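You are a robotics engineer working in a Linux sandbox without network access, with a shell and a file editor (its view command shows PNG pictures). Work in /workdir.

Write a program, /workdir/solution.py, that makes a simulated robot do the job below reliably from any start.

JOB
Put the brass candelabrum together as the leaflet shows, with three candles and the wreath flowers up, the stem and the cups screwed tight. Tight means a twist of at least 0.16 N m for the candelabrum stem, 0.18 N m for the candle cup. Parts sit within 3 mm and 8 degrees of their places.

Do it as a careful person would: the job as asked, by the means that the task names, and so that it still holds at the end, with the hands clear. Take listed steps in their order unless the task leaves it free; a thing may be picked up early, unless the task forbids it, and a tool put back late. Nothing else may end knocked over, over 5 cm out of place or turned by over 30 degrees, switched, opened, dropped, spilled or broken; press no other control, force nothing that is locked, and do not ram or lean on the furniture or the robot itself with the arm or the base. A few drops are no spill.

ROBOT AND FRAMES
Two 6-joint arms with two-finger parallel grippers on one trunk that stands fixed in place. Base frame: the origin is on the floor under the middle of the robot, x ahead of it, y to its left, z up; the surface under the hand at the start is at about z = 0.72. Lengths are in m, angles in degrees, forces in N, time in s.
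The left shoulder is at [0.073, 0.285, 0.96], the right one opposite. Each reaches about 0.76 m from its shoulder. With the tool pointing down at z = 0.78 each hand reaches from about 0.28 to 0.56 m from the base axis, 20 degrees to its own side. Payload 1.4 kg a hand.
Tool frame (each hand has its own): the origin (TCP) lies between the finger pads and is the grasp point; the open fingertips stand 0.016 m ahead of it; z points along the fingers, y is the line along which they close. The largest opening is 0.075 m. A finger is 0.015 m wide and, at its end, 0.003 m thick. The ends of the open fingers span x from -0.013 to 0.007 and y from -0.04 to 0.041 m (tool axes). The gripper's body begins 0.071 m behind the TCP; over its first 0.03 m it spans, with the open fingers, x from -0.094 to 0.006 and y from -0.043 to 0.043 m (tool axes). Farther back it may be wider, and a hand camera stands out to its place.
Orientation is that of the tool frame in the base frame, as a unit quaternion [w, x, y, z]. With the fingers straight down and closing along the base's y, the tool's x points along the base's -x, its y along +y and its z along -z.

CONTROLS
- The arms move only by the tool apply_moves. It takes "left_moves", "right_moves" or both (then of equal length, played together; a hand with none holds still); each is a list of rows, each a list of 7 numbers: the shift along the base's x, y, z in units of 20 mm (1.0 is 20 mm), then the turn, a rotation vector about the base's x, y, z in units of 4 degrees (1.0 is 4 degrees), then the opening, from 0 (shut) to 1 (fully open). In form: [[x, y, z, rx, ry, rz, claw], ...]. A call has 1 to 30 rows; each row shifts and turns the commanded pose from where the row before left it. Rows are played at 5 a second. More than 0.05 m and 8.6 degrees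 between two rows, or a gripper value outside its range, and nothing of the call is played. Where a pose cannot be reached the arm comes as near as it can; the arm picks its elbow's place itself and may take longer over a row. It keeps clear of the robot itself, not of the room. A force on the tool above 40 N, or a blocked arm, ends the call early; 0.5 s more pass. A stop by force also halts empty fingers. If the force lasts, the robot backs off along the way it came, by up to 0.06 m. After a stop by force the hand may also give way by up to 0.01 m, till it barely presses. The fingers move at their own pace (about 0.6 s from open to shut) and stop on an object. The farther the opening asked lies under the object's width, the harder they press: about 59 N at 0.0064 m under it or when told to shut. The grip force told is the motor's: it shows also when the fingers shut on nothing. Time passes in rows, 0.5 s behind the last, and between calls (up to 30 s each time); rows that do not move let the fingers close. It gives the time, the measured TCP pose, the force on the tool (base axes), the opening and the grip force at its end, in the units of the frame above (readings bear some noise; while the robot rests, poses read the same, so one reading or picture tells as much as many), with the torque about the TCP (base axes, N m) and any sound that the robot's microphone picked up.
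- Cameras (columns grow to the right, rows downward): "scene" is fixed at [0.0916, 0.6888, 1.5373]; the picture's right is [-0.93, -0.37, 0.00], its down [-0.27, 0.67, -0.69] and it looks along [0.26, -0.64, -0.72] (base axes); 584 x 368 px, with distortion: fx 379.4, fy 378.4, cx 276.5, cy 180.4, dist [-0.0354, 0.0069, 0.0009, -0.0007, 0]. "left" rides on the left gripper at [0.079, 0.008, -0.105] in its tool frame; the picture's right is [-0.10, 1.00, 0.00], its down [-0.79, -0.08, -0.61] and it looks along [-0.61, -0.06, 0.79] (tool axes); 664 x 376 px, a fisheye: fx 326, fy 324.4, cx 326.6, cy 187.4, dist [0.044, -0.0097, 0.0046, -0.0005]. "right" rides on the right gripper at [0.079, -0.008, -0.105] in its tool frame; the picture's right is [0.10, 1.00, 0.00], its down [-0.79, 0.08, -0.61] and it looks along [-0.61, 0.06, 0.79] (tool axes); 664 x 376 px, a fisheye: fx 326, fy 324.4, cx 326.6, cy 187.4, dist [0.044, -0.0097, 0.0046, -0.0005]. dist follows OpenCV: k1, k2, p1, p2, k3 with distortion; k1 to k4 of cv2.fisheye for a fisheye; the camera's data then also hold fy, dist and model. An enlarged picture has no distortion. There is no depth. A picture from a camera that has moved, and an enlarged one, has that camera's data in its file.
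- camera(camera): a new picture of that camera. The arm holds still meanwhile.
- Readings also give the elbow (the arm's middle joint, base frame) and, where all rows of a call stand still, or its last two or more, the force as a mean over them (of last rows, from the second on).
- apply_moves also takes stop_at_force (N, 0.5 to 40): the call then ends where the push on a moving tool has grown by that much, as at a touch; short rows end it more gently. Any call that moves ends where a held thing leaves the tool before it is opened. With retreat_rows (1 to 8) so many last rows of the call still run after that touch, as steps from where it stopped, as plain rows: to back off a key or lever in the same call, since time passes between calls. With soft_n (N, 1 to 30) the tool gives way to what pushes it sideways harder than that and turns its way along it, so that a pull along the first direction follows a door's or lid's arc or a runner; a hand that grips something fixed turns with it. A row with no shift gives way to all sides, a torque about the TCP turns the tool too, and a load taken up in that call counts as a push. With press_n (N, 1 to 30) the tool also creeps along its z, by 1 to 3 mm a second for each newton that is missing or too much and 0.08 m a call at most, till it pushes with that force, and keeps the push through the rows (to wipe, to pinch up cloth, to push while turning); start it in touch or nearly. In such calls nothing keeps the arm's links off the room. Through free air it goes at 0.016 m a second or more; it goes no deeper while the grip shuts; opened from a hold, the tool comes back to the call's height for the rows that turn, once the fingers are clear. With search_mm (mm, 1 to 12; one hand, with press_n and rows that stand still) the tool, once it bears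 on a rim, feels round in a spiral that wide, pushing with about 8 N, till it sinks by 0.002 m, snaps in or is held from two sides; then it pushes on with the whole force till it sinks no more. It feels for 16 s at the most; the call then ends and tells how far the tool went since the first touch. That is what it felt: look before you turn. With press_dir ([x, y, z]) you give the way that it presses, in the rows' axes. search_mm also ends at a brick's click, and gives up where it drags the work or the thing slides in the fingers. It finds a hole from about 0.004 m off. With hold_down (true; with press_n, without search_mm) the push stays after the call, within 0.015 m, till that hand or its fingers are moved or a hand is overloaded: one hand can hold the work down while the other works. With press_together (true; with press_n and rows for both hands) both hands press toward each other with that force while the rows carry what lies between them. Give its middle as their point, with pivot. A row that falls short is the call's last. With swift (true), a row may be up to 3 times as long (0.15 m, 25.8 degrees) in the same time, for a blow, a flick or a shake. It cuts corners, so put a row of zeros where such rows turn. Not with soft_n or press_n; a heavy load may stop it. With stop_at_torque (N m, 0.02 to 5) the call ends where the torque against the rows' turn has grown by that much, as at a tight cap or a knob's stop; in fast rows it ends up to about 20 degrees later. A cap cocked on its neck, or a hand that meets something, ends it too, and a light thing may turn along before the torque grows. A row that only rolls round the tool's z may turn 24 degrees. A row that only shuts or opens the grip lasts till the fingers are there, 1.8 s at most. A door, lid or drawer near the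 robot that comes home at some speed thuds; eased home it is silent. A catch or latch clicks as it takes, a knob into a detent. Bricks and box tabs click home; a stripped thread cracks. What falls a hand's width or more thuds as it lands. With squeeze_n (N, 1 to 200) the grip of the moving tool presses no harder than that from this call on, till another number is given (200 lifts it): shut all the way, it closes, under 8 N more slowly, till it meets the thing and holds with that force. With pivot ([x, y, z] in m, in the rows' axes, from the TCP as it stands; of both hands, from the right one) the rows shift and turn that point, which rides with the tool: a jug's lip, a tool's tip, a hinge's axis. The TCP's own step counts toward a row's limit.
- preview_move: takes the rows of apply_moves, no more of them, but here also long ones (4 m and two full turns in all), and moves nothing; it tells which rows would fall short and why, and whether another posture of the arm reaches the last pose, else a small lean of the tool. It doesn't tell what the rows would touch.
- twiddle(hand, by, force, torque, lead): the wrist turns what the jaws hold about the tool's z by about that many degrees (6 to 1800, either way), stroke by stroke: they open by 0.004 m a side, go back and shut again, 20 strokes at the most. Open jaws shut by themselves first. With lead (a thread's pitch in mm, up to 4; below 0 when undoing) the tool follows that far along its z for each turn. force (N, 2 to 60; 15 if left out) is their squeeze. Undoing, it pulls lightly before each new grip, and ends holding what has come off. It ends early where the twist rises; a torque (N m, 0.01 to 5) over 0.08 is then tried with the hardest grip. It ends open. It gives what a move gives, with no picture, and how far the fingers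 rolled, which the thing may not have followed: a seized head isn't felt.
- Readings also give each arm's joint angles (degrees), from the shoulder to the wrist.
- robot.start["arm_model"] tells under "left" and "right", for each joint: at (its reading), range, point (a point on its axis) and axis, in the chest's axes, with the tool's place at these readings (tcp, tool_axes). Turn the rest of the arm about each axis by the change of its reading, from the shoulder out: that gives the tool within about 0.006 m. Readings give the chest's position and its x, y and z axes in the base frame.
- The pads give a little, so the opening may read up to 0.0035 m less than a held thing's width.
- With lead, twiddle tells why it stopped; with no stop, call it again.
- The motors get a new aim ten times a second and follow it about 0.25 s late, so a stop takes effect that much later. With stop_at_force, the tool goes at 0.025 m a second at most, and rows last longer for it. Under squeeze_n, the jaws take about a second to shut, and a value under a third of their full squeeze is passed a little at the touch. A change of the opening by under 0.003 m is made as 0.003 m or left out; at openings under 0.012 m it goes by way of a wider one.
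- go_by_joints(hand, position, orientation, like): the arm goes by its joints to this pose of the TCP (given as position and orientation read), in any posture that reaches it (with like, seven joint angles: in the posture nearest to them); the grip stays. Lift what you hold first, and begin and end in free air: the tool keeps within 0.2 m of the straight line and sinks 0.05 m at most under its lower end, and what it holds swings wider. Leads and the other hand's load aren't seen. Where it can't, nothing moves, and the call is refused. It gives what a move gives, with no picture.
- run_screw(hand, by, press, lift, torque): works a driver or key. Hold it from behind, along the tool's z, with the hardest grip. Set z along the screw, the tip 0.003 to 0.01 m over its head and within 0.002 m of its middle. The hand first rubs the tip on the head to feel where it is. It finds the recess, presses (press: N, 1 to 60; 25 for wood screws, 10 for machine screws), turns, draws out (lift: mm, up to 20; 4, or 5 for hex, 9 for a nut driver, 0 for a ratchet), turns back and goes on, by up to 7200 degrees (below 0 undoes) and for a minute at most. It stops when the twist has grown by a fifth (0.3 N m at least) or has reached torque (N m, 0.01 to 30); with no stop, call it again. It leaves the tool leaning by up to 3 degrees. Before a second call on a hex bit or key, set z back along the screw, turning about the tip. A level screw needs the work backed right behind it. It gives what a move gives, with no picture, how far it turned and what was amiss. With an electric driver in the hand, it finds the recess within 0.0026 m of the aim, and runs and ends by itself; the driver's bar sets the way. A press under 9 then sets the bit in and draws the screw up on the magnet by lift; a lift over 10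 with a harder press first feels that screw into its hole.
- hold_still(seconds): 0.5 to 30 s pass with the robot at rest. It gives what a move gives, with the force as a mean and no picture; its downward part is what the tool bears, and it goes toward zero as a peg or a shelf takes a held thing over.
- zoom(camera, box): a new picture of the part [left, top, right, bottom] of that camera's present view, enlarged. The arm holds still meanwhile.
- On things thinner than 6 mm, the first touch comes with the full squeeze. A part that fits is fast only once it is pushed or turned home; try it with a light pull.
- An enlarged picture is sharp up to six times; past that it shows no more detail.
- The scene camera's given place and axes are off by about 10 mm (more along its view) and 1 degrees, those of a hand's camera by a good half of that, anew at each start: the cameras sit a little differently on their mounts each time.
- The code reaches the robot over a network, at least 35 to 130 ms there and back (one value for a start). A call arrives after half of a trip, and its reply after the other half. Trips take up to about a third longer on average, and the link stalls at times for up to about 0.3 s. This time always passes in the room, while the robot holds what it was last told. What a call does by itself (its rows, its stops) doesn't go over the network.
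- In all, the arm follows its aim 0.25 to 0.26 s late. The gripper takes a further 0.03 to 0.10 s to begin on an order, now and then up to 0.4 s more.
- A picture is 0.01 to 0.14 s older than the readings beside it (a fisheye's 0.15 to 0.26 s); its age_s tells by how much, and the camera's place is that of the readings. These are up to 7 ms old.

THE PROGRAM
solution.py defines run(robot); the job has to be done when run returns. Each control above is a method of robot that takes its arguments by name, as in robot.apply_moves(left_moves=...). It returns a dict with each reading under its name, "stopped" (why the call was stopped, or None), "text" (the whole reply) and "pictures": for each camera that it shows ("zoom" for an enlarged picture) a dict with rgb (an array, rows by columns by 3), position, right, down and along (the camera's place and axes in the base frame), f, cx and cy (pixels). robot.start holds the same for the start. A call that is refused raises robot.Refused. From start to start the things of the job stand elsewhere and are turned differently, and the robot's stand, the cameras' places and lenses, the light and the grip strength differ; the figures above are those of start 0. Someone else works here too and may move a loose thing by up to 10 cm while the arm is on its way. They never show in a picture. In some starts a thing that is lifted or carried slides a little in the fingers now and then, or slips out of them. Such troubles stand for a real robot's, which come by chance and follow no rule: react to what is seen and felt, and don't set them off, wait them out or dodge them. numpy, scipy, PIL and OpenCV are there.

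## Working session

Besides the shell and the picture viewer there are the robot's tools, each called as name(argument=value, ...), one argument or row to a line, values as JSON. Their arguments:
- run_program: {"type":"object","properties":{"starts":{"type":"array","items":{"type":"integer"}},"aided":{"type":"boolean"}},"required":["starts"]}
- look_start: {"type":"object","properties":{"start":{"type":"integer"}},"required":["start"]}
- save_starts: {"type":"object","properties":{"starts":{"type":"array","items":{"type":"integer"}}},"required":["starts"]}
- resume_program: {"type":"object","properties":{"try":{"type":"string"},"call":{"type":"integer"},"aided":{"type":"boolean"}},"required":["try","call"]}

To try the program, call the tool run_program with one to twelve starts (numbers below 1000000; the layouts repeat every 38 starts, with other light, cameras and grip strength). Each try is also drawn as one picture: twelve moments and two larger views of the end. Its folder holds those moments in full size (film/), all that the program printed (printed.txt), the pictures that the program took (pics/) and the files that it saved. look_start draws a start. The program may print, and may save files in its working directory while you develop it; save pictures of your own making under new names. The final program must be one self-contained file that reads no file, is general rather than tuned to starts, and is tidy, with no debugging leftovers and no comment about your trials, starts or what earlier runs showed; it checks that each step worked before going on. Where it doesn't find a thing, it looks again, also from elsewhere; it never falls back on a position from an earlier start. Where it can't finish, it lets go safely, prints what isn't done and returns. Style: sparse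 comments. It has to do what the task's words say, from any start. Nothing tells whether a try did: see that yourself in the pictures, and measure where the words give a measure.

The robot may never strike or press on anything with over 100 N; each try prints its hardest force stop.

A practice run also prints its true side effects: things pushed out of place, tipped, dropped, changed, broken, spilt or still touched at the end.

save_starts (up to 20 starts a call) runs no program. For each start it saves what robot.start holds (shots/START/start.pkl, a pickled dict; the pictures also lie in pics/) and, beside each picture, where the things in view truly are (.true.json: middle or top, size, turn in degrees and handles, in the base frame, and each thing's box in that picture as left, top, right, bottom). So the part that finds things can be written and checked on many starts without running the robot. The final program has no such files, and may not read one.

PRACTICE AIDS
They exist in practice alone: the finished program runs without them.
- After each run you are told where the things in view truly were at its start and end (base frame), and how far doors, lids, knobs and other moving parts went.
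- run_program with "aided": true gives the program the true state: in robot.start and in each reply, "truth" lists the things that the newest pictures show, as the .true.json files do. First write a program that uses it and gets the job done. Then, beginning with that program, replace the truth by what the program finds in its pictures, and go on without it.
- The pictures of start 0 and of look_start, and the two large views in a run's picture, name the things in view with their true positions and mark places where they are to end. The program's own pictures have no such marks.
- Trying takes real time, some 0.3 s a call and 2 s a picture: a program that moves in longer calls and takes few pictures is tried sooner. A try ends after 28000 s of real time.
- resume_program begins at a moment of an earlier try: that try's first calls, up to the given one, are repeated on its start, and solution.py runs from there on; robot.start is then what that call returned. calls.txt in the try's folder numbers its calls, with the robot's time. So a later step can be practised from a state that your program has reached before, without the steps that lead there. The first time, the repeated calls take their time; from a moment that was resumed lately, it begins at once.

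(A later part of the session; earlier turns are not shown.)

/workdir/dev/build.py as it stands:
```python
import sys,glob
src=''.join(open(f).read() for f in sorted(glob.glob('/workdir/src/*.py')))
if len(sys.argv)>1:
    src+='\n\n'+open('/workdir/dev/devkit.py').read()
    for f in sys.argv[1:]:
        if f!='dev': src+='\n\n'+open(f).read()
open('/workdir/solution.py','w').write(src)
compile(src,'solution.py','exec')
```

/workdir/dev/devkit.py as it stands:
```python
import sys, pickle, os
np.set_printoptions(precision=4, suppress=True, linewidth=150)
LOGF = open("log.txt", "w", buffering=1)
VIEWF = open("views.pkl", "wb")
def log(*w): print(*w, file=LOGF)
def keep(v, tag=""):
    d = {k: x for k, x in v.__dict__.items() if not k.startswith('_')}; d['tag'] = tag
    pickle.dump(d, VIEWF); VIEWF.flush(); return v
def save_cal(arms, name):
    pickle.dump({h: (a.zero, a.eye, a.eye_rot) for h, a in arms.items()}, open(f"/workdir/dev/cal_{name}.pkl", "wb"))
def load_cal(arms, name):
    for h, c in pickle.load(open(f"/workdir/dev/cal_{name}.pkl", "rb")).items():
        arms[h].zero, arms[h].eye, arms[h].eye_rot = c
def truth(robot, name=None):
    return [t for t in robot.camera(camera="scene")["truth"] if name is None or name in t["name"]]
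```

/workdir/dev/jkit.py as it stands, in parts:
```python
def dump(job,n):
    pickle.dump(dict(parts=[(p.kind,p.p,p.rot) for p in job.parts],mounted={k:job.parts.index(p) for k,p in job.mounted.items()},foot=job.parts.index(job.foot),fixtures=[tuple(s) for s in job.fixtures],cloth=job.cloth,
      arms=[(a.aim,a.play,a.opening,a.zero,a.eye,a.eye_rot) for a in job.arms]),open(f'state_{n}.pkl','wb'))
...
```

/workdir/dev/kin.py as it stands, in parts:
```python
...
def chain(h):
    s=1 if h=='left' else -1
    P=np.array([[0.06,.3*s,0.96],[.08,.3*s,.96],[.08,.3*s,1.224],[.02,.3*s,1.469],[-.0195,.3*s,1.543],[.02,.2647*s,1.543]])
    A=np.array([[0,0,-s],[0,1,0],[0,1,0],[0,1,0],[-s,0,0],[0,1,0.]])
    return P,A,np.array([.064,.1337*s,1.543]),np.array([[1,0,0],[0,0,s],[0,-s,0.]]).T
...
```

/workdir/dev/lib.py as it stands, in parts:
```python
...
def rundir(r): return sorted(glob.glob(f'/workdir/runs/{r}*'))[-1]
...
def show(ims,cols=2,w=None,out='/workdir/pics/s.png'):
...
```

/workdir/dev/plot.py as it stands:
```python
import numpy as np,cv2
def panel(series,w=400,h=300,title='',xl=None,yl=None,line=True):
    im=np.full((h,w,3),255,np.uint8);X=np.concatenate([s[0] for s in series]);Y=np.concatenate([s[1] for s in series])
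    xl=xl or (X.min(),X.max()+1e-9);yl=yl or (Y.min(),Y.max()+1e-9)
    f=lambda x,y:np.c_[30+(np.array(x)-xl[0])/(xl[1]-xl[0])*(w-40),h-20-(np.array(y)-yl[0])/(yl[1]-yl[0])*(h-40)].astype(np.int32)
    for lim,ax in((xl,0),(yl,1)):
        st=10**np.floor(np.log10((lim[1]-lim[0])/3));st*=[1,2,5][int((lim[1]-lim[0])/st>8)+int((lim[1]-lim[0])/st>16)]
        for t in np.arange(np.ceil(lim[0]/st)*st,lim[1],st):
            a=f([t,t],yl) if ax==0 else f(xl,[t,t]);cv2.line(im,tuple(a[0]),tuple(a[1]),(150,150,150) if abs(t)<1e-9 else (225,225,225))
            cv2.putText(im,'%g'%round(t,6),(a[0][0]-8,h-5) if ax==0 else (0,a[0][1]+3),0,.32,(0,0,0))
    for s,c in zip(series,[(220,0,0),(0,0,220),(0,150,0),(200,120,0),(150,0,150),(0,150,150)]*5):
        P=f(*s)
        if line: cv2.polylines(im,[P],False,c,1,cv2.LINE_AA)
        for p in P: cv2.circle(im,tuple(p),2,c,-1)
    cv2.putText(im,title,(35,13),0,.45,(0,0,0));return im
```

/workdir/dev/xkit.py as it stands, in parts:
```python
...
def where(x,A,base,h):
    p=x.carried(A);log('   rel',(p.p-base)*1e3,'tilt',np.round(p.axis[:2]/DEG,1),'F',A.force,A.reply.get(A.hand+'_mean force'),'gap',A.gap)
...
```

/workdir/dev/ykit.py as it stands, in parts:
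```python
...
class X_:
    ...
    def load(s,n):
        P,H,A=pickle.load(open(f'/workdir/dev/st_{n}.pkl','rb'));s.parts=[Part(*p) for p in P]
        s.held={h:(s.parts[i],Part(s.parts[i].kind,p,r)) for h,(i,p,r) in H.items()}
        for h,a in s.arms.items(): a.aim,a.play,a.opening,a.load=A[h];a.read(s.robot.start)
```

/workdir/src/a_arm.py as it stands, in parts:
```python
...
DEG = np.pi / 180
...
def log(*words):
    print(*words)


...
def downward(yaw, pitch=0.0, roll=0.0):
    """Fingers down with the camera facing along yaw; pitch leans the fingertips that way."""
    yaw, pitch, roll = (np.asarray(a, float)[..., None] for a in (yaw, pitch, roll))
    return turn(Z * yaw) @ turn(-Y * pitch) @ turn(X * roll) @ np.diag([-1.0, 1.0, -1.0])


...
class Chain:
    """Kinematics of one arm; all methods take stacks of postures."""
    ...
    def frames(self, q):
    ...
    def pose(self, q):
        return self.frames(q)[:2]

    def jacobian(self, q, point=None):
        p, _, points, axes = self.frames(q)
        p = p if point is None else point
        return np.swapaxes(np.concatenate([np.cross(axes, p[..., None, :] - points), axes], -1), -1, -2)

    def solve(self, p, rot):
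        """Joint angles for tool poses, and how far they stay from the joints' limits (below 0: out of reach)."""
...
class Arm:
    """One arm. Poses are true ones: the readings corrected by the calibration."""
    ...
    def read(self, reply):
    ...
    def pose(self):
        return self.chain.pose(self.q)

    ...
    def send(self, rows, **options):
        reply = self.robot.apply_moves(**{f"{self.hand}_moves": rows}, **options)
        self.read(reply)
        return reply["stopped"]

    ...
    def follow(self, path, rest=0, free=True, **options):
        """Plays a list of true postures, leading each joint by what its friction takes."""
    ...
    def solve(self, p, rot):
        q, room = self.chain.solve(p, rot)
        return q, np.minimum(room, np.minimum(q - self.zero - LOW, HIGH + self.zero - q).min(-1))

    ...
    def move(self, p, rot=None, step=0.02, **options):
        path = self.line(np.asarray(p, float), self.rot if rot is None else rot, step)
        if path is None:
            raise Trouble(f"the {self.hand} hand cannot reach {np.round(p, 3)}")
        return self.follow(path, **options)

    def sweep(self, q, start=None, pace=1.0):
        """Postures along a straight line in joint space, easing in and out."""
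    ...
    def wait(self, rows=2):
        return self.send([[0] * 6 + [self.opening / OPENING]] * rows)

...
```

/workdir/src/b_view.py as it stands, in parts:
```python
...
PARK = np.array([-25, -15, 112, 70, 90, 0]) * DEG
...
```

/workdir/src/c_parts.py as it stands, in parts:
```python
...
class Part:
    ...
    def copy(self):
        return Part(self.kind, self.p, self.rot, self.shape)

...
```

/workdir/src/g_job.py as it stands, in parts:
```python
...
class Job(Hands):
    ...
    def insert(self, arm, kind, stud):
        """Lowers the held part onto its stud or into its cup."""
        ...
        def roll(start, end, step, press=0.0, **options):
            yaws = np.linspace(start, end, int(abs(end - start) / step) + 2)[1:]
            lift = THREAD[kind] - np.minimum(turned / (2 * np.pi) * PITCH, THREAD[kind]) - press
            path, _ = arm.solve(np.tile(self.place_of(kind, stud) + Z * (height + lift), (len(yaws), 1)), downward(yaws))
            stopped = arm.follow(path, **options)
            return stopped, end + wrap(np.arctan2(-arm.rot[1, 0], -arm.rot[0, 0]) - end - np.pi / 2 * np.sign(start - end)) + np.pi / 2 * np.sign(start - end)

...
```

View /workdir/pics/s.png

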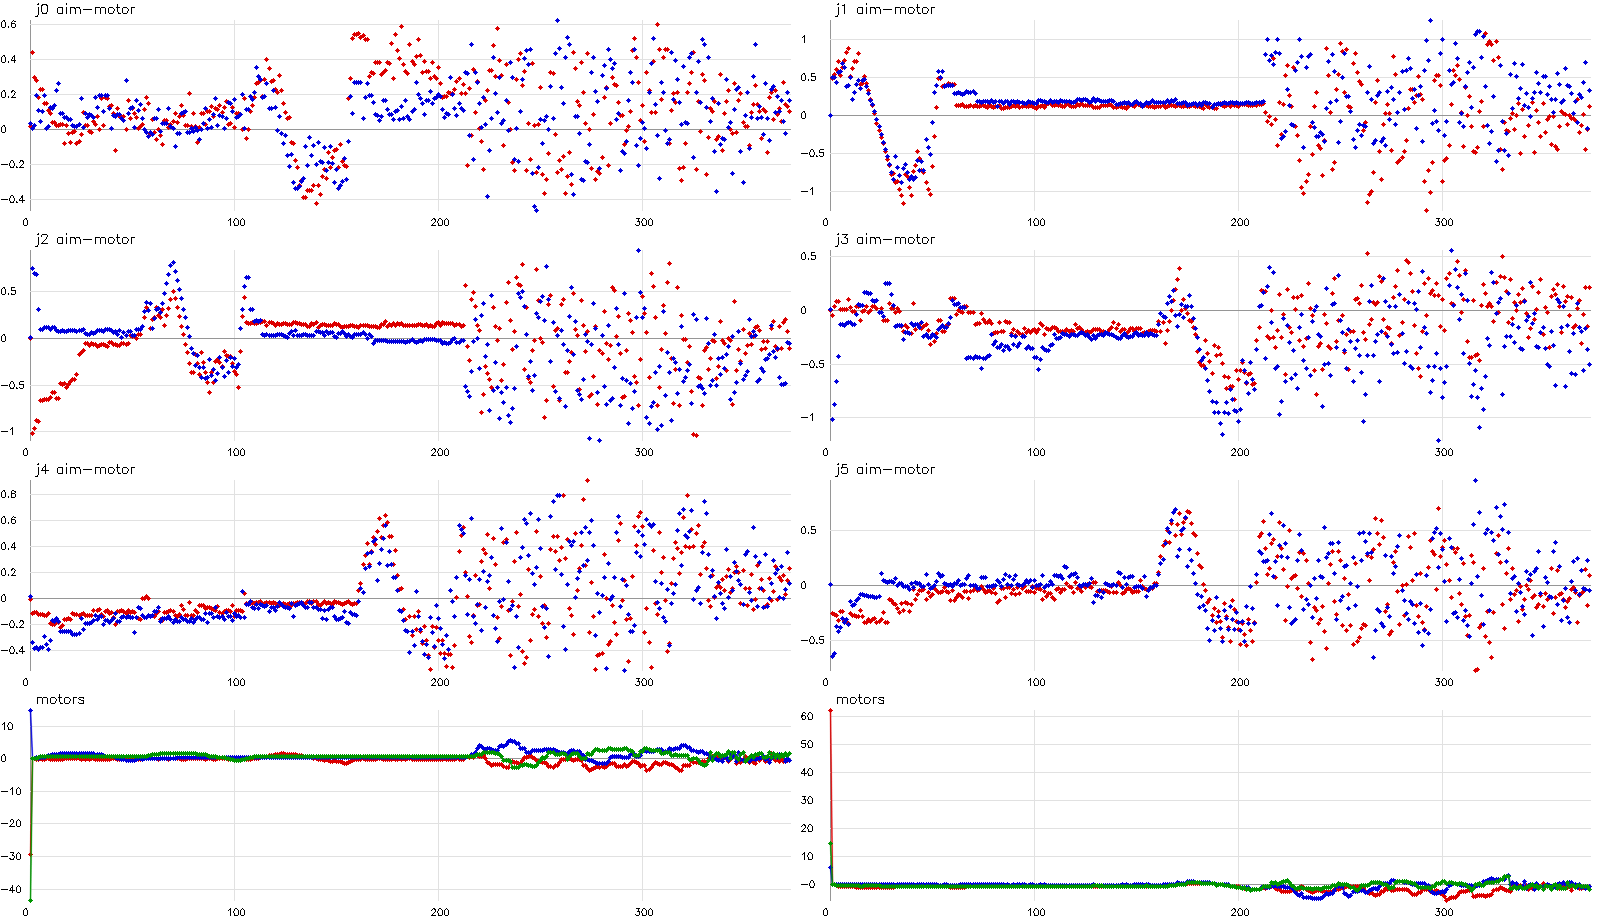

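```bash
cd /workdir && cat > dev/e12.py <<'E'
def run(robot):
    L,R=Arm(robot,'left'),Arm(robot,'right');rec=[];rng=np.random.default_rng(0)
    def go(tag,aims):
        aims=[np.atleast_2d(a) for a in aims]
        rows=[np.where(np.abs(a.rows(k))<1e-7,0,a.rows(k)).tolist() for a,k in zip((L,R),aims)]
        r=robot.apply_moves(left_moves=rows[0],right_moves=rows[1])
        for a,k in zip((L,R),aims): a.read(r);a.aim=k[-1]
        rec.append((tag,np.array([L.aim,R.aim]),np.array([L.motor,R.motor]),np.array([L.force,R.force]),r['time']))
    go('start',[L.aim,R.aim])
    for a in(L,R): a.follow(a.sweep(PARK),free=False)
    for a,p,r in((L,[.33,.2,.9],downward(-.5,0)),(R,[.33,-.1,.88],downward(.8,.6))):
        a.follow(a.sweep(a.solve(np.array(p),r)[0]),rest=2,free=False)
    home=np.array([L.aim,R.aim]);e=np.array([1,-1,1,1,1,1])*1.3*DEG
    for k in range(8):
      for v in range(7):
        for s in(1,-1):
            ramp=np.linspace(-s,s,4)[1:];tiny=s+.01*(-1)**np.arange(25)
            t=[ramp,np.r_[ramp,[s]*25],np.r_[ramp,tiny],ramp,ramp,np.linspace(-s,s,26)[1:],np.r_[ramp,[s]*3]][v]
            go((v,s,0),[h+np.outer(t,e) for h in home])
            if v in(3,4):
                for i in range(4): go((v,s,i+1),[h+e*(s if v==3 else tiny[i]) for h in home])
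    pickle.dump(rec,open('rec.pkl','wb'))
E
python3 dev/build.py dev/e12.py
```

```text
(no output)
```

run_program(
  starts=[1],
)

```text
start 1: the program ran to its end; ended at 491 s after 245 calls; force stops 0; side effects: none; picture: runs/030_start1/film.png
truly, at the start (base frame, m): candelabrum foot middle [0.232, 0.021, 0.738], turned 5.0 degrees; box wreath middle [0.407, 0.115, 0.73], turned -168.0 degrees; cross arm middle [0.447, 0.319, 0.771], turned -17.0 degrees; drip pan middle [0.406, -0.298, 0.726], turned -157.0 degrees; table candle middle [0.498, -0.189, 0.783], turned -82.0 degrees; drip pan middle [0.236, -0.103, 0.726], turned 114.0 degrees; table candle middle [0.508, -0.263, 0.783], turned -82.0 degrees; drip pan middle [0.241, -0.301, 0.726], turned -116.0 degrees; table candle middle [0.519, -0.337, 0.783], turned -82.0 degrees; candelabrum stem middle [0.278, 0.26, 0.734], turned 150.0 degrees; candle cup middle [0.226, -0.218, 0.734], turned -113.0 degrees; candle cup middle [0.232, -0.409, 0.734], turned 61.0 degrees; candle cup middle [0.456, -0.412, 0.734], turned -166.0 degrees; drip pan board middle [0.31, -0.295, 0.731], turned -90.0 degrees; candle block middle [0.508, -0.263, 0.733], turned -82.0 degrees; rattle leaflet middle [0.671, -0.26, 0.853], turned 90.0 degrees
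truly, at the end (base frame, m): candelabrum foot middle [0.232, 0.021, 0.738], turned 5.0 degrees; box wreath middle [0.407, 0.115, 0.73], turned -168.0 degrees; cross arm middle [0.447, 0.319, 0.771], turned -17.0 degrees; drip pan middle [0.406, -0.298, 0.726], turned -157.0 degrees; table candle middle [0.498, -0.189, 0.783], turned -82.0 degrees; drip pan middle [0.236, -0.103, 0.726], turned 114.0 degrees; table candle middle [0.508, -0.263, 0.783], turned -82.0 degrees; drip pan middle [0.241, -0.301, 0.726], turned -116.0 degrees; table candle middle [0.519, -0.337, 0.783], turned -82.0 degrees; candelabrum stem middle [0.278, 0.26, 0.734], turned 150.0 degrees; candle cup middle [0.226, -0.218, 0.734], turned -113.0 degrees; candle cup middle [0.232, -0.409, 0.734], turned 61.0 degrees; candle cup middle [0.456, -0.412, 0.734], turned -166.0 degrees; branch stand middle [0.447, 0.319, 0.759], turned -107.0 degrees; drip pan board middle [0.31, -0.295, 0.731], turned -90.0 degrees; candle block middle [0.508, -0.263, 0.733], turned -82.0 degrees
```

```bash
cd /workdir && cat > /tmp/a.py <<'E'
exec(open('/workdir/dev/lib.py').read());exec(open('/workdir/dev/plot.py').read())
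np.set_printoptions(precision=2)
rec=pickle.load(open(rundir('030')+'/rec.pkl','rb'))[1:]
e=np.array([1,-1,1,1,1,1])
for v,i in sorted({(r[0][0],r[0][2]) for r in rec}):
    E=[np.array([(r[1]-r[2])/DEG*e for r in rec if r[0]==(v,s,i)]) for s in(1,-1)]
    print(v,i,'lag',((E[0].mean(0)-E[1].mean(0))/2).mean(0),'centre',((E[0].mean(0)+E[1].mean(0))/2)[1],'std',np.sqrt(np.mean([k.var(0,ddof=1) for k in E],(0,1))))
print(np.diff([r[4] for r in rec])[:32])
E
python3 /tmp/a.py
```

```text
0 0 lag [0.25 0.5  0.43 0.49 0.47 0.39] centre [-0.1   0.09  0.12 -0.17 -0.13 -0.14] std [0.18 0.23 0.29 0.27 0.19 0.17]
1 0 lag [0.26 0.58 0.49 0.41 0.47 0.43] centre [-0.06  0.16  0.16 -0.14 -0.08 -0.1 ] std [0.17 0.22 0.25 0.25 0.19 0.16]
2 0 lag [0.15 0.36 0.25 0.31 0.4  0.29] centre [-0.09  0.15  0.23 -0.28 -0.09 -0.12] std [0.1  0.16 0.19 0.2  0.18 0.12]
3 0 lag [0.28 0.45 0.45 0.37 0.46 0.42] centre [-0.08  0.18  0.31 -0.31 -0.08 -0.09] std [0.16 0.16 0.21 0.22 0.16 0.16]
3 1 lag [0.27 0.46 0.45 0.34 0.47 0.42] centre [-0.07  0.17  0.31 -0.28 -0.06 -0.08] std [0.15 0.16 0.21 0.23 0.15 0.15]
3 2 lag [0.27 0.46 0.45 0.34 0.47 0.42] centre [-0.07  0.17  0.31 -0.28 -0.06 -0.08] std [0.15 0.16 0.21 0.23 0.15 0.15]
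3 3 lag [0.27 0.46 0.45 0.34 0.47 0.42] centre [-0.07  0.17  0.31 -0.28 -0.06 -0.08] std [0.15 0.16 0.21 0.23 0.15 0.15]
3 4 lag [0.27 0.46 0.45 0.34 0.47 0.42] centre [-0.07  0.17  0.31 -0.28 -0.06 -0.08] std [0.15 0.16 0.21 0.23 0.15 0.15]
4 0 lag [0.26 0.55 0.48 0.48 0.46 0.4 ] centre [-0.02  0.1   0.25 -0.27 -0.05 -0.04] std [0.17 0.25 0.32 0.32 0.18 0.18]
4 1 lag [0.25 0.5  0.43 0.44 0.46 0.39] centre [-0.04  0.14  0.24 -0.23 -0.06 -0.06] std [0.17 0.18 0.29 0.28 0.18 0.17]
4 2 lag [0.24 0.47 0.39 0.45 0.46 0.39] centre [-0.07  0.12  0.22 -0.26 -0.09 -0.09] std [0.16 0.18 0.3  0.28 0.18 0.17]
4 3 lag [0.22 0.47 0.36 0.44 0.45 0.36] centre [-0.04  0.14  0.23 -0.23 -0.05 -0.06] std [0.14 0.18 0.3  0.28 0.17 0.16]
4 4 lag [0.2  0.46 0.34 0.43 0.44 0.34] centre [-0.08  0.15  0.24 -0.26 -0.08 -0.1 ] std [0.13 0.16 0.27 0.28 0.18 0.15]
5 0 lag [0.24 0.47 0.3  0.36 0.46 0.38] centre [-0.22  0.07  0.19 -0.24 -0.17 -0.28] std [0.1  0.19 0.22 0.25 0.14 0.13]
6 0 lag [0.23 0.54 0.44 0.43 0.46 0.39] centre [-0.14  0.1   0.23 -0.24 -0.18 -0.12] std [0.14 0.22 0.26 0.26 0.14 0.16]
[1.2 6.2 6.2 6.2 6.2 1.2 0.8 0.8 0.8 0.8 1.2 0.8 0.8 0.8 0.8 1.2 0.8 0.8 0.8 0.8 1.2 0.8 0.8 0.8 0.8 5.6 5.6 1.8 1.8 1.1 1.3 6.2]
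```

```bash
cd /workdir && cat > /tmp/a.py <<'E'
exec(open('/workdir/dev/lib.py').read());exec(open('/workdir/dev/plot.py').read())
np.set_printoptions(precision=2)
rec=[r for r in pickle.load(open(rundir('030')+'/rec.pkl','rb'))[1:] if r[0][2]==0]
E=np.array([(r[1]-r[2])/DEG for r in rec]);S=np.array([r[0][1] for r in rec])
ims=[]
for i in(0,1):
  for k in (0,1,2,3): ims.append(panel([(np.flatnonzero(S==s),E[S==s,i,k]) for s in(1,-1)],w=400,h=250,title=f'arm {i} j{k}'))
show(ims,4)
for i in(0,1):
    D=E[:,i].copy()
    for s in(1,-1): D[S==s]-=D[S==s].mean(0)
    print(np.corrcoef(D.T));print('lag1',[round(np.corrcoef(D[1:,k],D[:-1,k])[0,1],2) for k in range(6)],'lag2',[round(np.corrcoef(D[2:,k],D[:-2,k])[0,1],2) for k in range(6)])
    c=Chain(1-2*i);J=c.jacobian(rec[0][2][i]);P=D*DEG@J.T;print('pose std mm',P[:,:3].std(0)*1e3,'deg',P[:,3:].std(0)/DEG)
    print('if independent',np.sqrt(((J[:3]*D.std(0)*DEG)**2).sum(1))*1e3)
E
python3 /tmp/a.py
```

```text
[[ 1.   -0.14  0.01  0.1   0.34  0.69]
 [-0.14  1.   -0.47 -0.13 -0.16  0.08]
 [ 0.01 -0.47  1.   -0.51 -0.01  0.01]
 [ 0.1  -0.13 -0.51  1.    0.05 -0.01]
 [ 0.34 -0.16 -0.01  0.05  1.    0.25]
 [ 0.69  0.08  0.01 -0.01  0.25  1.  ]]
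lag1 [np.float64(0.17), np.float64(0.55), np.float64(0.21), np.float64(0.28), np.float64(0.17), np.float64(0.28)] lag2 [np.float64(-0.08), np.float64(0.45), np.float64(-0.06), np.float64(0.24), np.float64(-0.02), np.float64(-0.04)]
pose std mm [0.82 0.65 0.96] deg [0.12 0.18 0.11]
if independent [1.26 0.82 1.17]
[[ 1.   -0.06  0.09  0.07  0.87  0.77]
 [-0.06  1.   -0.57 -0.06 -0.13 -0.01]
 [ 0.09 -0.57  1.   -0.66  0.12 -0.04]
 [ 0.07 -0.06 -0.66  1.    0.07  0.15]
 [ 0.87 -0.13  0.12  0.07  1.    0.58]
 [ 0.77 -0.01 -0.04  0.15  0.58  1.  ]]
lag1 [np.float64(0.16), np.float64(0.06), np.float64(0.5), np.float64(0.37), np.float64(0.1), np.float64(0.16)] lag2 [np.float64(0.09), np.float64(0.04), np.float64(0.44), np.float64(0.31), np.float64(0.07), np.float64(0.11)]
pose std mm [1.12 0.87 1.05] deg [0.16 0.15 0.1 ]
if independent [1.99 1.66 2.14]
```

View /workdir/pics/s.png

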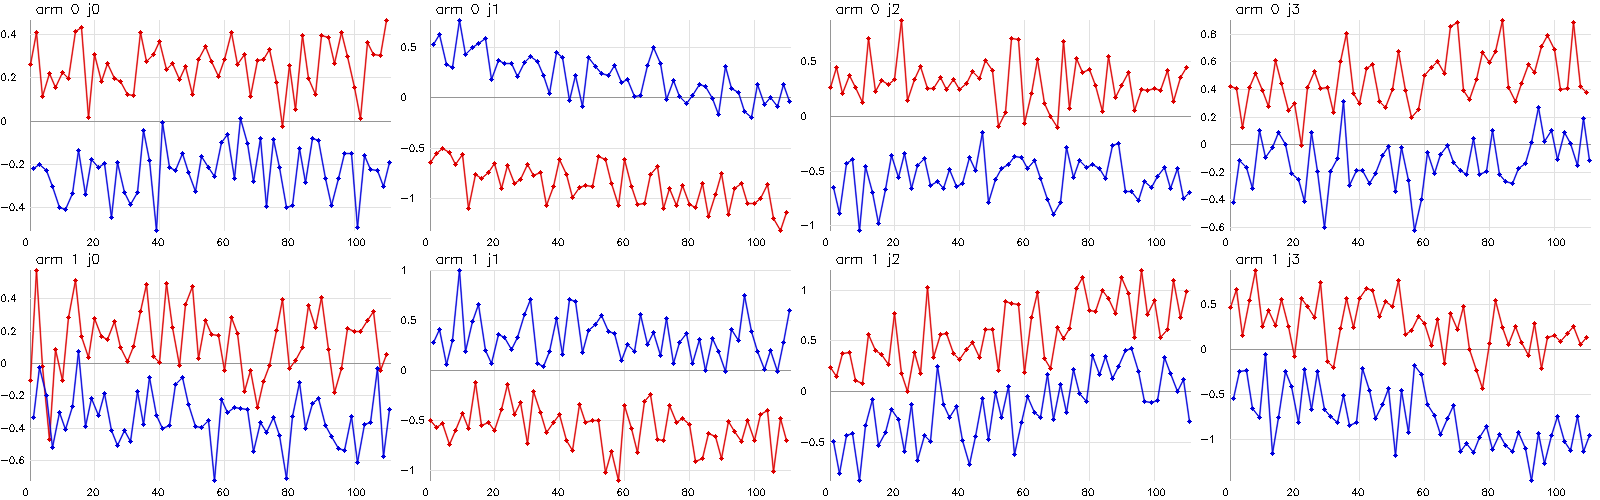

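```bash
cd /workdir && cat > dev/e13.py <<'E'
def run(robot):
    L,R=Arm(robot,'left'),Arm(robot,'right');rec=[];rng=np.random.default_rng(0)
    def go(tag,a,q):
        p,rot=a.chain.pose(q)
        try: r=robot.go_by_joints(hand=a.hand,position=p.tolist(),orientation=np.roll(Rotation.from_matrix(rot).as_quat(),1).tolist(),like=(np.insert(q,2,0)/DEG).tolist())
        except robot.Refused as e: log(tag,e);return
        a.read(r);rec.append((tag,q,a.motor,r['time']))
        if len(rec)<3: log(r['text'][:600])
    for a in(L,R): a.follow(a.sweep(PARK),free=False)
    for a,p,r in((R,[.33,-.1,.88],downward(.8,.6)),):
        a.follow(a.sweep(a.solve(np.array(p),r)[0]),rest=2,free=False)
    home=R.aim;e=np.array([1,-1,1,1,1,1])*1.3*DEG
    for k in range(12):
        for s in(1,-1): go(('big',s),R,home+s*e)
    for s in np.r_[np.arange(-1,1,.1),np.arange(1,-1,-.1)]: go(('stair',s),R,home+s*e)
    for j in(1,2):
      for s in np.r_[np.arange(0,1,.1),np.arange(1,-1,-.1)]: go(('one%d'%j,s),R,home+s*e*np.eye(6)[j])
    R.aim=rec[-1][1]
    R.wait();log((R.motor-rec[-1][2])/DEG)
    for k in range(4):
        R.send(R.rows([home+e*(1+.01*(-1)**i) for i in range(3)]));R.aim=home+e*1.01;log((R.aim-R.motor)/DEG)
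        go(('back',0),R,home-e);R.aim=home-e
    pickle.dump(rec,open('rec.pkl','wb'))
E
python3 dev/build.py dev/e13.py
```

```text
(no output)
```

resume_program(
  try="030_start1",
  call=1,
)

```text
start 1: the program ran to its end; ended at 120 s after 138 calls; force stops 0; side effects: none; picture: runs/031_start1/film.png
truly, at the start (base frame, m): candelabrum foot middle [0.232, 0.021, 0.738], turned 5.0 degrees; box wreath middle [0.407, 0.115, 0.73], turned -168.0 degrees; cross arm middle [0.447, 0.319, 0.771], turned -17.0 degrees; drip pan middle [0.406, -0.298, 0.726], turned -157.0 degrees; table candle middle [0.498, -0.189, 0.783], turned -82.0 degrees; drip pan middle [0.236, -0.103, 0.726], turned 114.0 degrees; table candle middle [0.508, -0.263, 0.783], turned -82.0 degrees; drip pan middle [0.241, -0.301, 0.726], turned -116.0 degrees; table candle middle [0.519, -0.337, 0.783], turned -82.0 degrees; candelabrum stem middle [0.278, 0.26, 0.734], turned 150.0 degrees; candle cup middle [0.226, -0.218, 0.734], turned -113.0 degrees; candle cup middle [0.232, -0.409, 0.734], turned 61.0 degrees; candle cup middle [0.456, -0.412, 0.734], turned -166.0 degrees; drip pan board middle [0.31, -0.295, 0.731], turned -90.0 degrees; candle block middle [0.508, -0.263, 0.733], turned -82.0 degrees; rattle leaflet middle [0.671, -0.26, 0.853], turned 90.0 degrees
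truly, at the end (base frame, m): candelabrum foot middle [0.232, 0.021, 0.738], turned 5.0 degrees; box wreath middle [0.407, 0.115, 0.73], turned -168.0 degrees; cross arm middle [0.447, 0.319, 0.771], turned -17.0 degrees; drip pan middle [0.406, -0.298, 0.726], turned -157.0 degrees; table candle middle [0.498, -0.189, 0.783], turned -82.0 degrees; drip pan middle [0.236, -0.103, 0.726], turned 114.0 degrees; table candle middle [0.508, -0.263, 0.783], turned -82.0 degrees; drip pan middle [0.241, -0.301, 0.726], turned -116.0 degrees; table candle middle [0.519, -0.337, 0.783], turned -82.0 degrees; candelabrum stem middle [0.278, 0.26, 0.734], turned 150.0 degrees; candle cup middle [0.226, -0.218, 0.734], turned -113.0 degrees; candle cup middle [0.232, -0.409, 0.734], turned 61.0 degrees; candle cup middle [0.456, -0.412, 0.734], turned -166.0 degrees; drip pan board middle [0.31, -0.295, 0.731], turned -90.0 degrees; grooved post middle [0.32, 0.52, 0.784], turned 0.0 degrees; candle block middle [0.508, -0.263, 0.733], turned -82.0 degrees
```

```bash
cd /workdir && cat runs/031*/log.txt | cut -c1-500 | head -30; cat > /tmp/a.py <<'E'
exec(open('/workdir/dev/lib.py').read());exec(open('/workdir/dev/plot.py').read())
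np.set_printoptions(precision=2)
rec=pickle.load(open(rundir('031')+'/rec.pkl','rb'))
for s in(1,-1):
    E=np.array([(r[1]-r[2])/DEG for r in rec if r[0]==('big',s)]);print(E.mean(0),E.std(0))
print(np.diff([r[3] for r in rec])[::6])
ims=[]
for t,k in [('stair',k) for k in range(6)]+[('one1',1),('one2',2)]:
    A=np.array([r[1] for r in rec if r[0][0]==t])/DEG;M=np.array([r[2] for r in rec if r[0][0]==t])/DEG
    ims.append(panel([(A[:,k]-A[0,k],M[:,k]-A[0,k])],title=f'{t} j{k}'))
show(ims,4)
E
python3 /tmp/a.py
```

```text
time: 11.4
left_position: [0.2507, 0.3917, 1.0018]
left_orientation: [0.115, -0.216, 0.969, 0.03]
left_contact_force: [2.5, 0.1, 1.4]
left_torque: [0.01, -0.02, 0.02]
left_finger_gap: 0.075
left_grasp_force: 0.0
left_joint angles: [-25.3, -15.9, 0.0, 112.4, 69.9, 90.5, -0.2]
left_elbow: [0.013, 0.2781, 1.2141]
right_position: [0.3182, -0.0992, 0.8731]
right_orientation: [0.261, -0.378, 0.881, 0.112]
right_contact_force: [3.8, 0.9, -0.6]
right_torque: [0.04, -0.03, 0.04]
right_finger_gap: 0.075
right_grasp_force: 0.1
right_joint angles: [36.2, -1.0, 0.0, 134.5, 13.9, 84.4, -8.7]
right_elbow: [0
time: 12.2
left_position: [0.2507, 0.3917, 1.0018]
left_orientation: [0.115, -0.216, 0.969, 0.03]
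left_contact_force: [1.8, -0.1, 1.9]
left_torque: [0.0, 0.0, 0.04]
left_finger_gap: 0.075
left_grasp_force: 0.0
left_joint angles: [-25.3, -15.9, 0.0, 112.4, 69.9, 90.5, -0.2]
left_elbow: [0.013, 0.2781, 1.2141]
right_position: [0.3355, -0.097, 0.8784]
right_orientation: [0.278, -0.38, 0.874, 0.123]
right_contact_force: [-1.0, 0.5, 0.3]
right_torque: [-0.1, 0.04, -0.09]
[ 0.25 -0.54  0.32  0.6   0.32  0.31] [0.11 0.12 0.13 0.17 0.19 0.1 ]
[-0.26  0.47 -0.56 -0.54 -0.41 -0.34] [0.11 0.11 0.19 0.19 0.19 0.14]
[0.8 0.9 0.8 0.9 0.8 0.8 0.8 0.8 0.9 0.8 0.8 0.8 0.8 0.8 0.8 0.8 0.8 0.8 0.8 0.8 0.8 2.1]
```

View /workdir/pics/s.png

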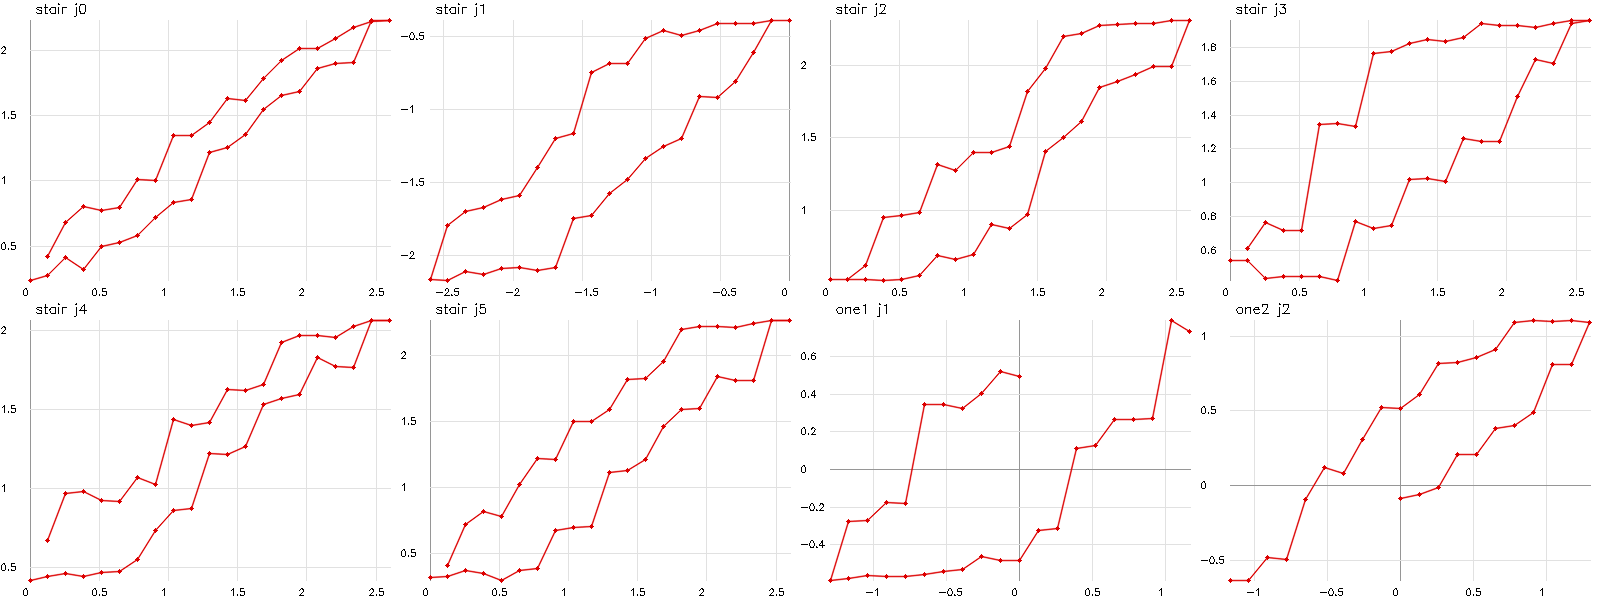

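```bash
cd /workdir && tail -6 runs/031*/log.txt; cat > dev/e14.py <<'E'
def run(robot):
    L,R=Arm(robot,'left'),Arm(robot,'right');rec=[];rng=np.random.default_rng(0)
    def go(a,q):
        p,rot=a.chain.pose(q)
        r=robot.go_by_joints(hand=a.hand,position=p.tolist(),orientation=np.roll(Rotation.from_matrix(rot).as_quat(),1).tolist(),like=(np.insert(q,2,0)/DEG).tolist())
        a.read(r);a.aim=q;w=np.r_[a.force,a.torque];a.wait(3);rec.append((a.side,q,a.motor,w,np.r_[a.force,a.torque]))
        if len(rec)==1: log(a.reply['text'])
    for a in(L,R): a.follow(a.sweep(PARK),free=False)
    for a,p,r in((R,[.33,-.1,.88],downward(.8,.6)),(R,[.4,-.2,.9],downward(.0,0)),(L,[.3,.2,.9],downward(-1.5,.3,.3))):
        home=a.solve(np.array(p),r)[0];a.follow(a.sweep(home),rest=2,free=False)
        for k in range(20):
            e=rng.choice([-1,1],6)*1.3*DEG
            for s in(1,-1): go(a,home+s*e)
    pickle.dump(rec,open('rec.pkl','wb'))
E
python3 dev/build.py dev/e14.py
```

```text
right_elbow: [0.078
[0. 0. 0. 0. 0. 0.]
[ 0.514  -0.3202  0.216   0.5753  0.7419  0.4931]
[ 0.0898 -0.5466  0.0993  0.9606  0.3626  0.125 ]
[ 0.0067 -0.5996  0.3259  0.4598 -0.0029  0.1755]
[ 0.3174 -0.4267  0.3881  0.2532  0.3774  0.2735]
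```

resume_program(
  try="030_start1",
  call=1,
)

```text
start 1: the program ran to its end; ended at 263 s after 247 calls; force stops 0; side effects: none; picture: runs/032_start1/film.png
truly, at the start (base frame, m): candelabrum foot middle [0.232, 0.021, 0.738], turned 5.0 degrees; box wreath middle [0.407, 0.115, 0.73], turned -168.0 degrees; cross arm middle [0.447, 0.319, 0.771], turned -17.0 degrees; drip pan middle [0.406, -0.298, 0.726], turned -157.0 degrees; table candle middle [0.498, -0.189, 0.783], turned -82.0 degrees; drip pan middle [0.236, -0.103, 0.726], turned 114.0 degrees; table candle middle [0.508, -0.263, 0.783], turned -82.0 degrees; drip pan middle [0.241, -0.301, 0.726], turned -116.0 degrees; table candle middle [0.519, -0.337, 0.783], turned -82.0 degrees; candelabrum stem middle [0.278, 0.26, 0.734], turned 150.0 degrees; candle cup middle [0.226, -0.218, 0.734], turned -113.0 degrees; candle cup middle [0.232, -0.409, 0.734], turned 61.0 degrees; candle cup middle [0.456, -0.412, 0.734], turned -166.0 degrees; drip pan board middle [0.31, -0.295, 0.731], turned -90.0 degrees; candle block middle [0.508, -0.263, 0.733], turned -82.0 degrees; rattle leaflet middle [0.671, -0.26, 0.853], turned 90.0 degrees
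truly, at the end (base frame, m): candelabrum foot middle [0.232, 0.021, 0.738], turned 5.0 degrees; box wreath middle [0.407, 0.115, 0.73], turned -168.0 degrees; cross arm middle [0.447, 0.319, 0.771], turned -17.0 degrees; drip pan middle [0.406, -0.298, 0.726], turned -157.0 degrees; table candle middle [0.498, -0.189, 0.783], turned -82.0 degrees; drip pan middle [0.236, -0.103, 0.726], turned 114.0 degrees; table candle middle [0.508, -0.263, 0.783], turned -82.0 degrees; drip pan middle [0.241, -0.301, 0.726], turned -116.0 degrees; table candle middle [0.519, -0.337, 0.783], turned -82.0 degrees; candelabrum stem middle [0.278, 0.26, 0.734], turned 150.0 degrees; candle cup middle [0.226, -0.218, 0.734], turned -113.0 degrees; candle cup middle [0.232, -0.409, 0.734], turned 61.0 degrees; candle cup middle [0.456, -0.412, 0.734], turned -166.0 degrees; candle block middle [0.508, -0.263, 0.733], turned -82.0 degrees; drip pan board middle [0.31, -0.295, 0.731], turned -90.0 degrees; branch stand middle [0.447, 0.319, 0.759], turned -107.0 degrees
```

```bash
cd /workdir && cat runs/032*/log.txt | cut -c1-300 | tail -12; cat > /tmp/a.py <<'E'
exec(open('/workdir/dev/lib.py').read());exec(open('/workdir/dev/plot.py').read())
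np.set_printoptions(precision=2)
rec=pickle.load(open(rundir('032')+'/rec.pkl','rb'))
ims=[]
E=np.array([(r[1]-r[2]) for r in rec]);T=np.array([Chain(r[0]).jacobian(r[2]).T@(r[3]+r[4])/2 for r in rec])
for k in range(6):
    ims.append(panel([(E[i:i+40,k]/DEG,T[i:i+40,k]) for i in(0,40,80)],title=f'j{k}',line=False))
    print(k,[np.round(np.polyfit(E[i:i+40,k],T[i:i+40,k],1),2) for i in(0,40,80)])
show(ims,3)
E
python3 /tmp/a.py
```

```text
right_position: [0.3225, -0.0961, 0.8718]
right_orientation: [0.264, -0.39, 0.874, 0.121]
right_contact_force: [-0.1, -0.6, 1.6]
right_mean force: [0.25, -0.48, 1.6]
right_torque: [-0.04, 0.03, -0.08]
right_finger_gap: 0.075
right_grasp_force: 0.1
right_joint angles: [35.6, 0.0, 0.0, 134.2, 12.7, 82.8, -10.3]
right_elbow: [0.076, -0.2879, 1.2242]
right joints allow a turn about the tool's z of: [130.0, -110.0]
chest position: [0.0001, -0.0001, 0.9601]
chest axes: [[1.0, 0.0, 0.0], [0.0, 1.0, 0.0], [0.0, 0.0, 1.0]]
0 [array([-42.48,  -0.01]), array([-49.38,   0.03]), array([-51.74,  -0.04])]
1 [array([-27.37,   0.08]), array([1.61, 0.15]), array([-32.79,   0.06])]
2 [array([-97.15,  -0.11]), array([-119.72,   -0.05]), array([-89.73,  -0.1 ])]
3 [array([-5.33,  0.04]), array([-48.63,   0.04]), array([7.86, 0.03])]
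4 [array([-3.66,  0.01]), array([-1.61,  0.  ]), array([-1.15, -0.  ])]
5 [array([-3.48, -0.  ]), array([-6.9, -0. ]), array([-9.33, -0.  ])]
```

View /workdir/pics/s.png

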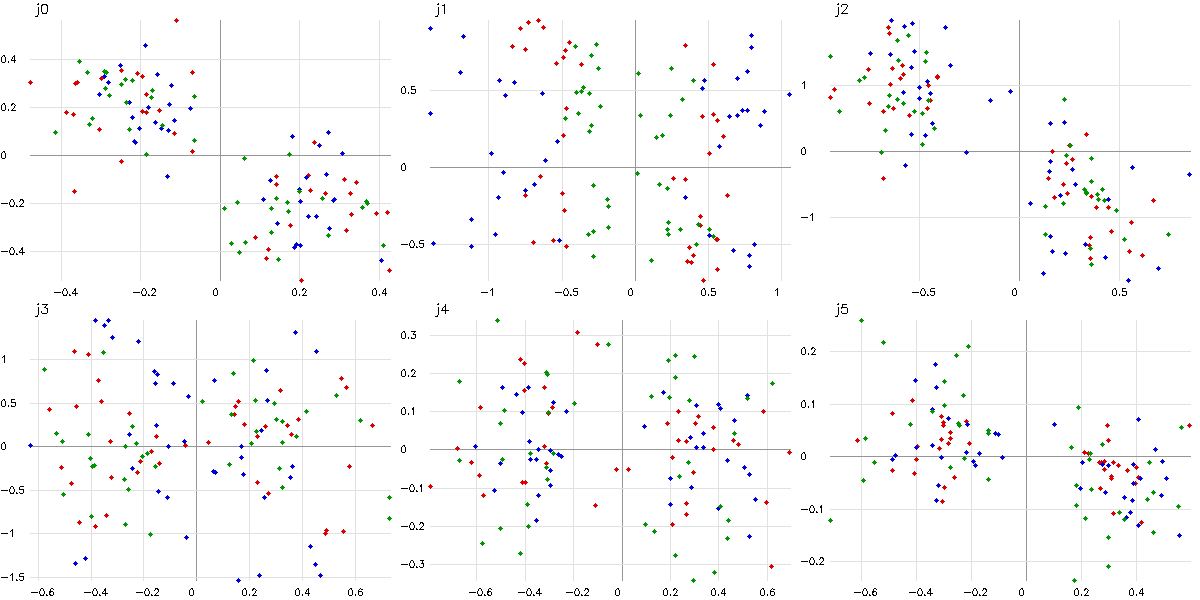

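```bash
cd /workdir && cat > dev/e15.py <<'E'
def run(robot):
    L,R=Arm(robot,'left'),Arm(robot,'right');rec=[];rng=np.random.default_rng(0)
    held=R.gap<.05
    if held: R.opening=0
    def go(a,q,k):
        p,rot=a.chain.pose(q)
        r=robot.go_by_joints(hand=a.hand,position=p.tolist(),orientation=np.roll(Rotation.from_matrix(rot).as_quat(),1).tolist(),like=(np.insert(q,2,0)/DEG).tolist())
        a.read(r);a.aim=q;rec.append((a.side,k,q,a.motor))
    if held: R.move(R.p+Z*.1,free=False)
    for a in(L,R)[:2-held]: a.follow(a.sweep(PARK),free=False)
    for a in((R,) if held else(L,R)):
        k=0
        while k<(12 if held else 7):
            p=np.array([rng.uniform(.27,.5),a.side*rng.uniform(0,.3),rng.uniform(.92,.98)])
            home,room=a.solve(p,downward(rng.uniform(-1.8,1.8),rng.uniform(-1,1),rng.uniform(-.8,.8)))
            if room<8*DEG or a.chain.frames(home)[2][3:,0].min()<.2: continue
            a.follow(a.sweep(home),rest=2,free=False);k+=1
            for i in range(3):
                e=rng.choice([-1,1],6)*1.6*DEG
                if i==0: go(a,home-e,-1)
                else: go(a,home-e,-1)
                for s in(1,-1): go(a,home+s*e,k)
        a.follow(a.sweep(PARK),free=False)
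    pickle.dump(rec,open('rec.pkl','wb'))
E
python3 dev/build.py dev/e15.py; python3 - <<'E'
import pickle
print(pickle.load(open('/workdir/dev/st_over.pkl','rb'))[1])
E
```

```text
{'left': (9, array([-0.02260113, -0.00070389,  0.02704189]), array([[-0.65735893,  0.00727918,  0.75354247],
       [ 0.02038711,  0.99975913,  0.00812725],
       [-0.7533018 ,  0.02070507, -0.65734899]]))}
```

resume_program(
  try="019_start1",
  call=48,
)

```text
start 1: the program ran to its end; ended at 262 s after 147 calls; force stops 0; side effects: none; picture: runs/033_start1/film.png
truly, at the start (base frame, m): candelabrum foot middle [0.232, 0.021, 0.738], turned 5.0 degrees; box wreath middle [0.407, 0.115, 0.73], turned -168.0 degrees; cross arm middle [0.447, 0.319, 0.771], turned -17.0 degrees; drip pan middle [0.406, -0.298, 0.726], turned -157.0 degrees; table candle middle [0.498, -0.189, 0.783], turned -82.0 degrees; drip pan middle [0.236, -0.103, 0.726], turned 114.0 degrees; table candle middle [0.508, -0.263, 0.783], turned -82.0 degrees; drip pan middle [0.241, -0.301, 0.726], turned -116.0 degrees; table candle middle [0.519, -0.337, 0.783], turned -82.0 degrees; candelabrum stem middle [0.278, 0.26, 0.734], turned 150.0 degrees; candle cup middle [0.226, -0.218, 0.734], turned -113.0 degrees; candle cup middle [0.232, -0.409, 0.734], turned 61.0 degrees; candle cup middle [0.456, -0.412, 0.734], turned -166.0 degrees; drip pan board middle [0.31, -0.295, 0.731], turned -90.0 degrees; candle block middle [0.508, -0.263, 0.733], turned -82.0 degrees; rattle leaflet middle [0.671, -0.26, 0.853], turned 90.0 degrees
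truly, at the end (base frame, m): candelabrum foot middle [0.327, -0.018, 0.738], turned 4.0 degrees; box wreath middle [0.407, 0.115, 0.73], turned -168.0 degrees; cross arm middle [0.447, 0.319, 0.771], turned -17.0 degrees; drip pan middle [0.406, -0.298, 0.726], turned -157.0 degrees; table candle middle [0.498, -0.189, 0.783], turned -82.0 degrees; drip pan middle [0.236, -0.103, 0.726], turned 114.0 degrees; table candle middle [0.508, -0.263, 0.783], turned -82.0 degrees; drip pan middle [0.241, -0.301, 0.726], turned -116.0 degrees; table candle middle [0.519, -0.337, 0.783], turned -82.0 degrees; candelabrum stem middle [0.35, -0.008, 0.798], turned 63.0 degrees; candle cup middle [0.226, -0.218, 0.734], turned -113.0 degrees; candle cup middle [0.232, -0.409, 0.734], turned 61.0 degrees; candle cup middle [0.456, -0.412, 0.734], turned -166.0 degrees; drip pan board middle [0.31, -0.295, 0.731], turned -90.0 degrees; side pane middle [0.422, 0.538, 0.775], turned -90.0 degrees; grooved post middle [0.32, 0.64, 0.784], turned 180.0 degrees
```

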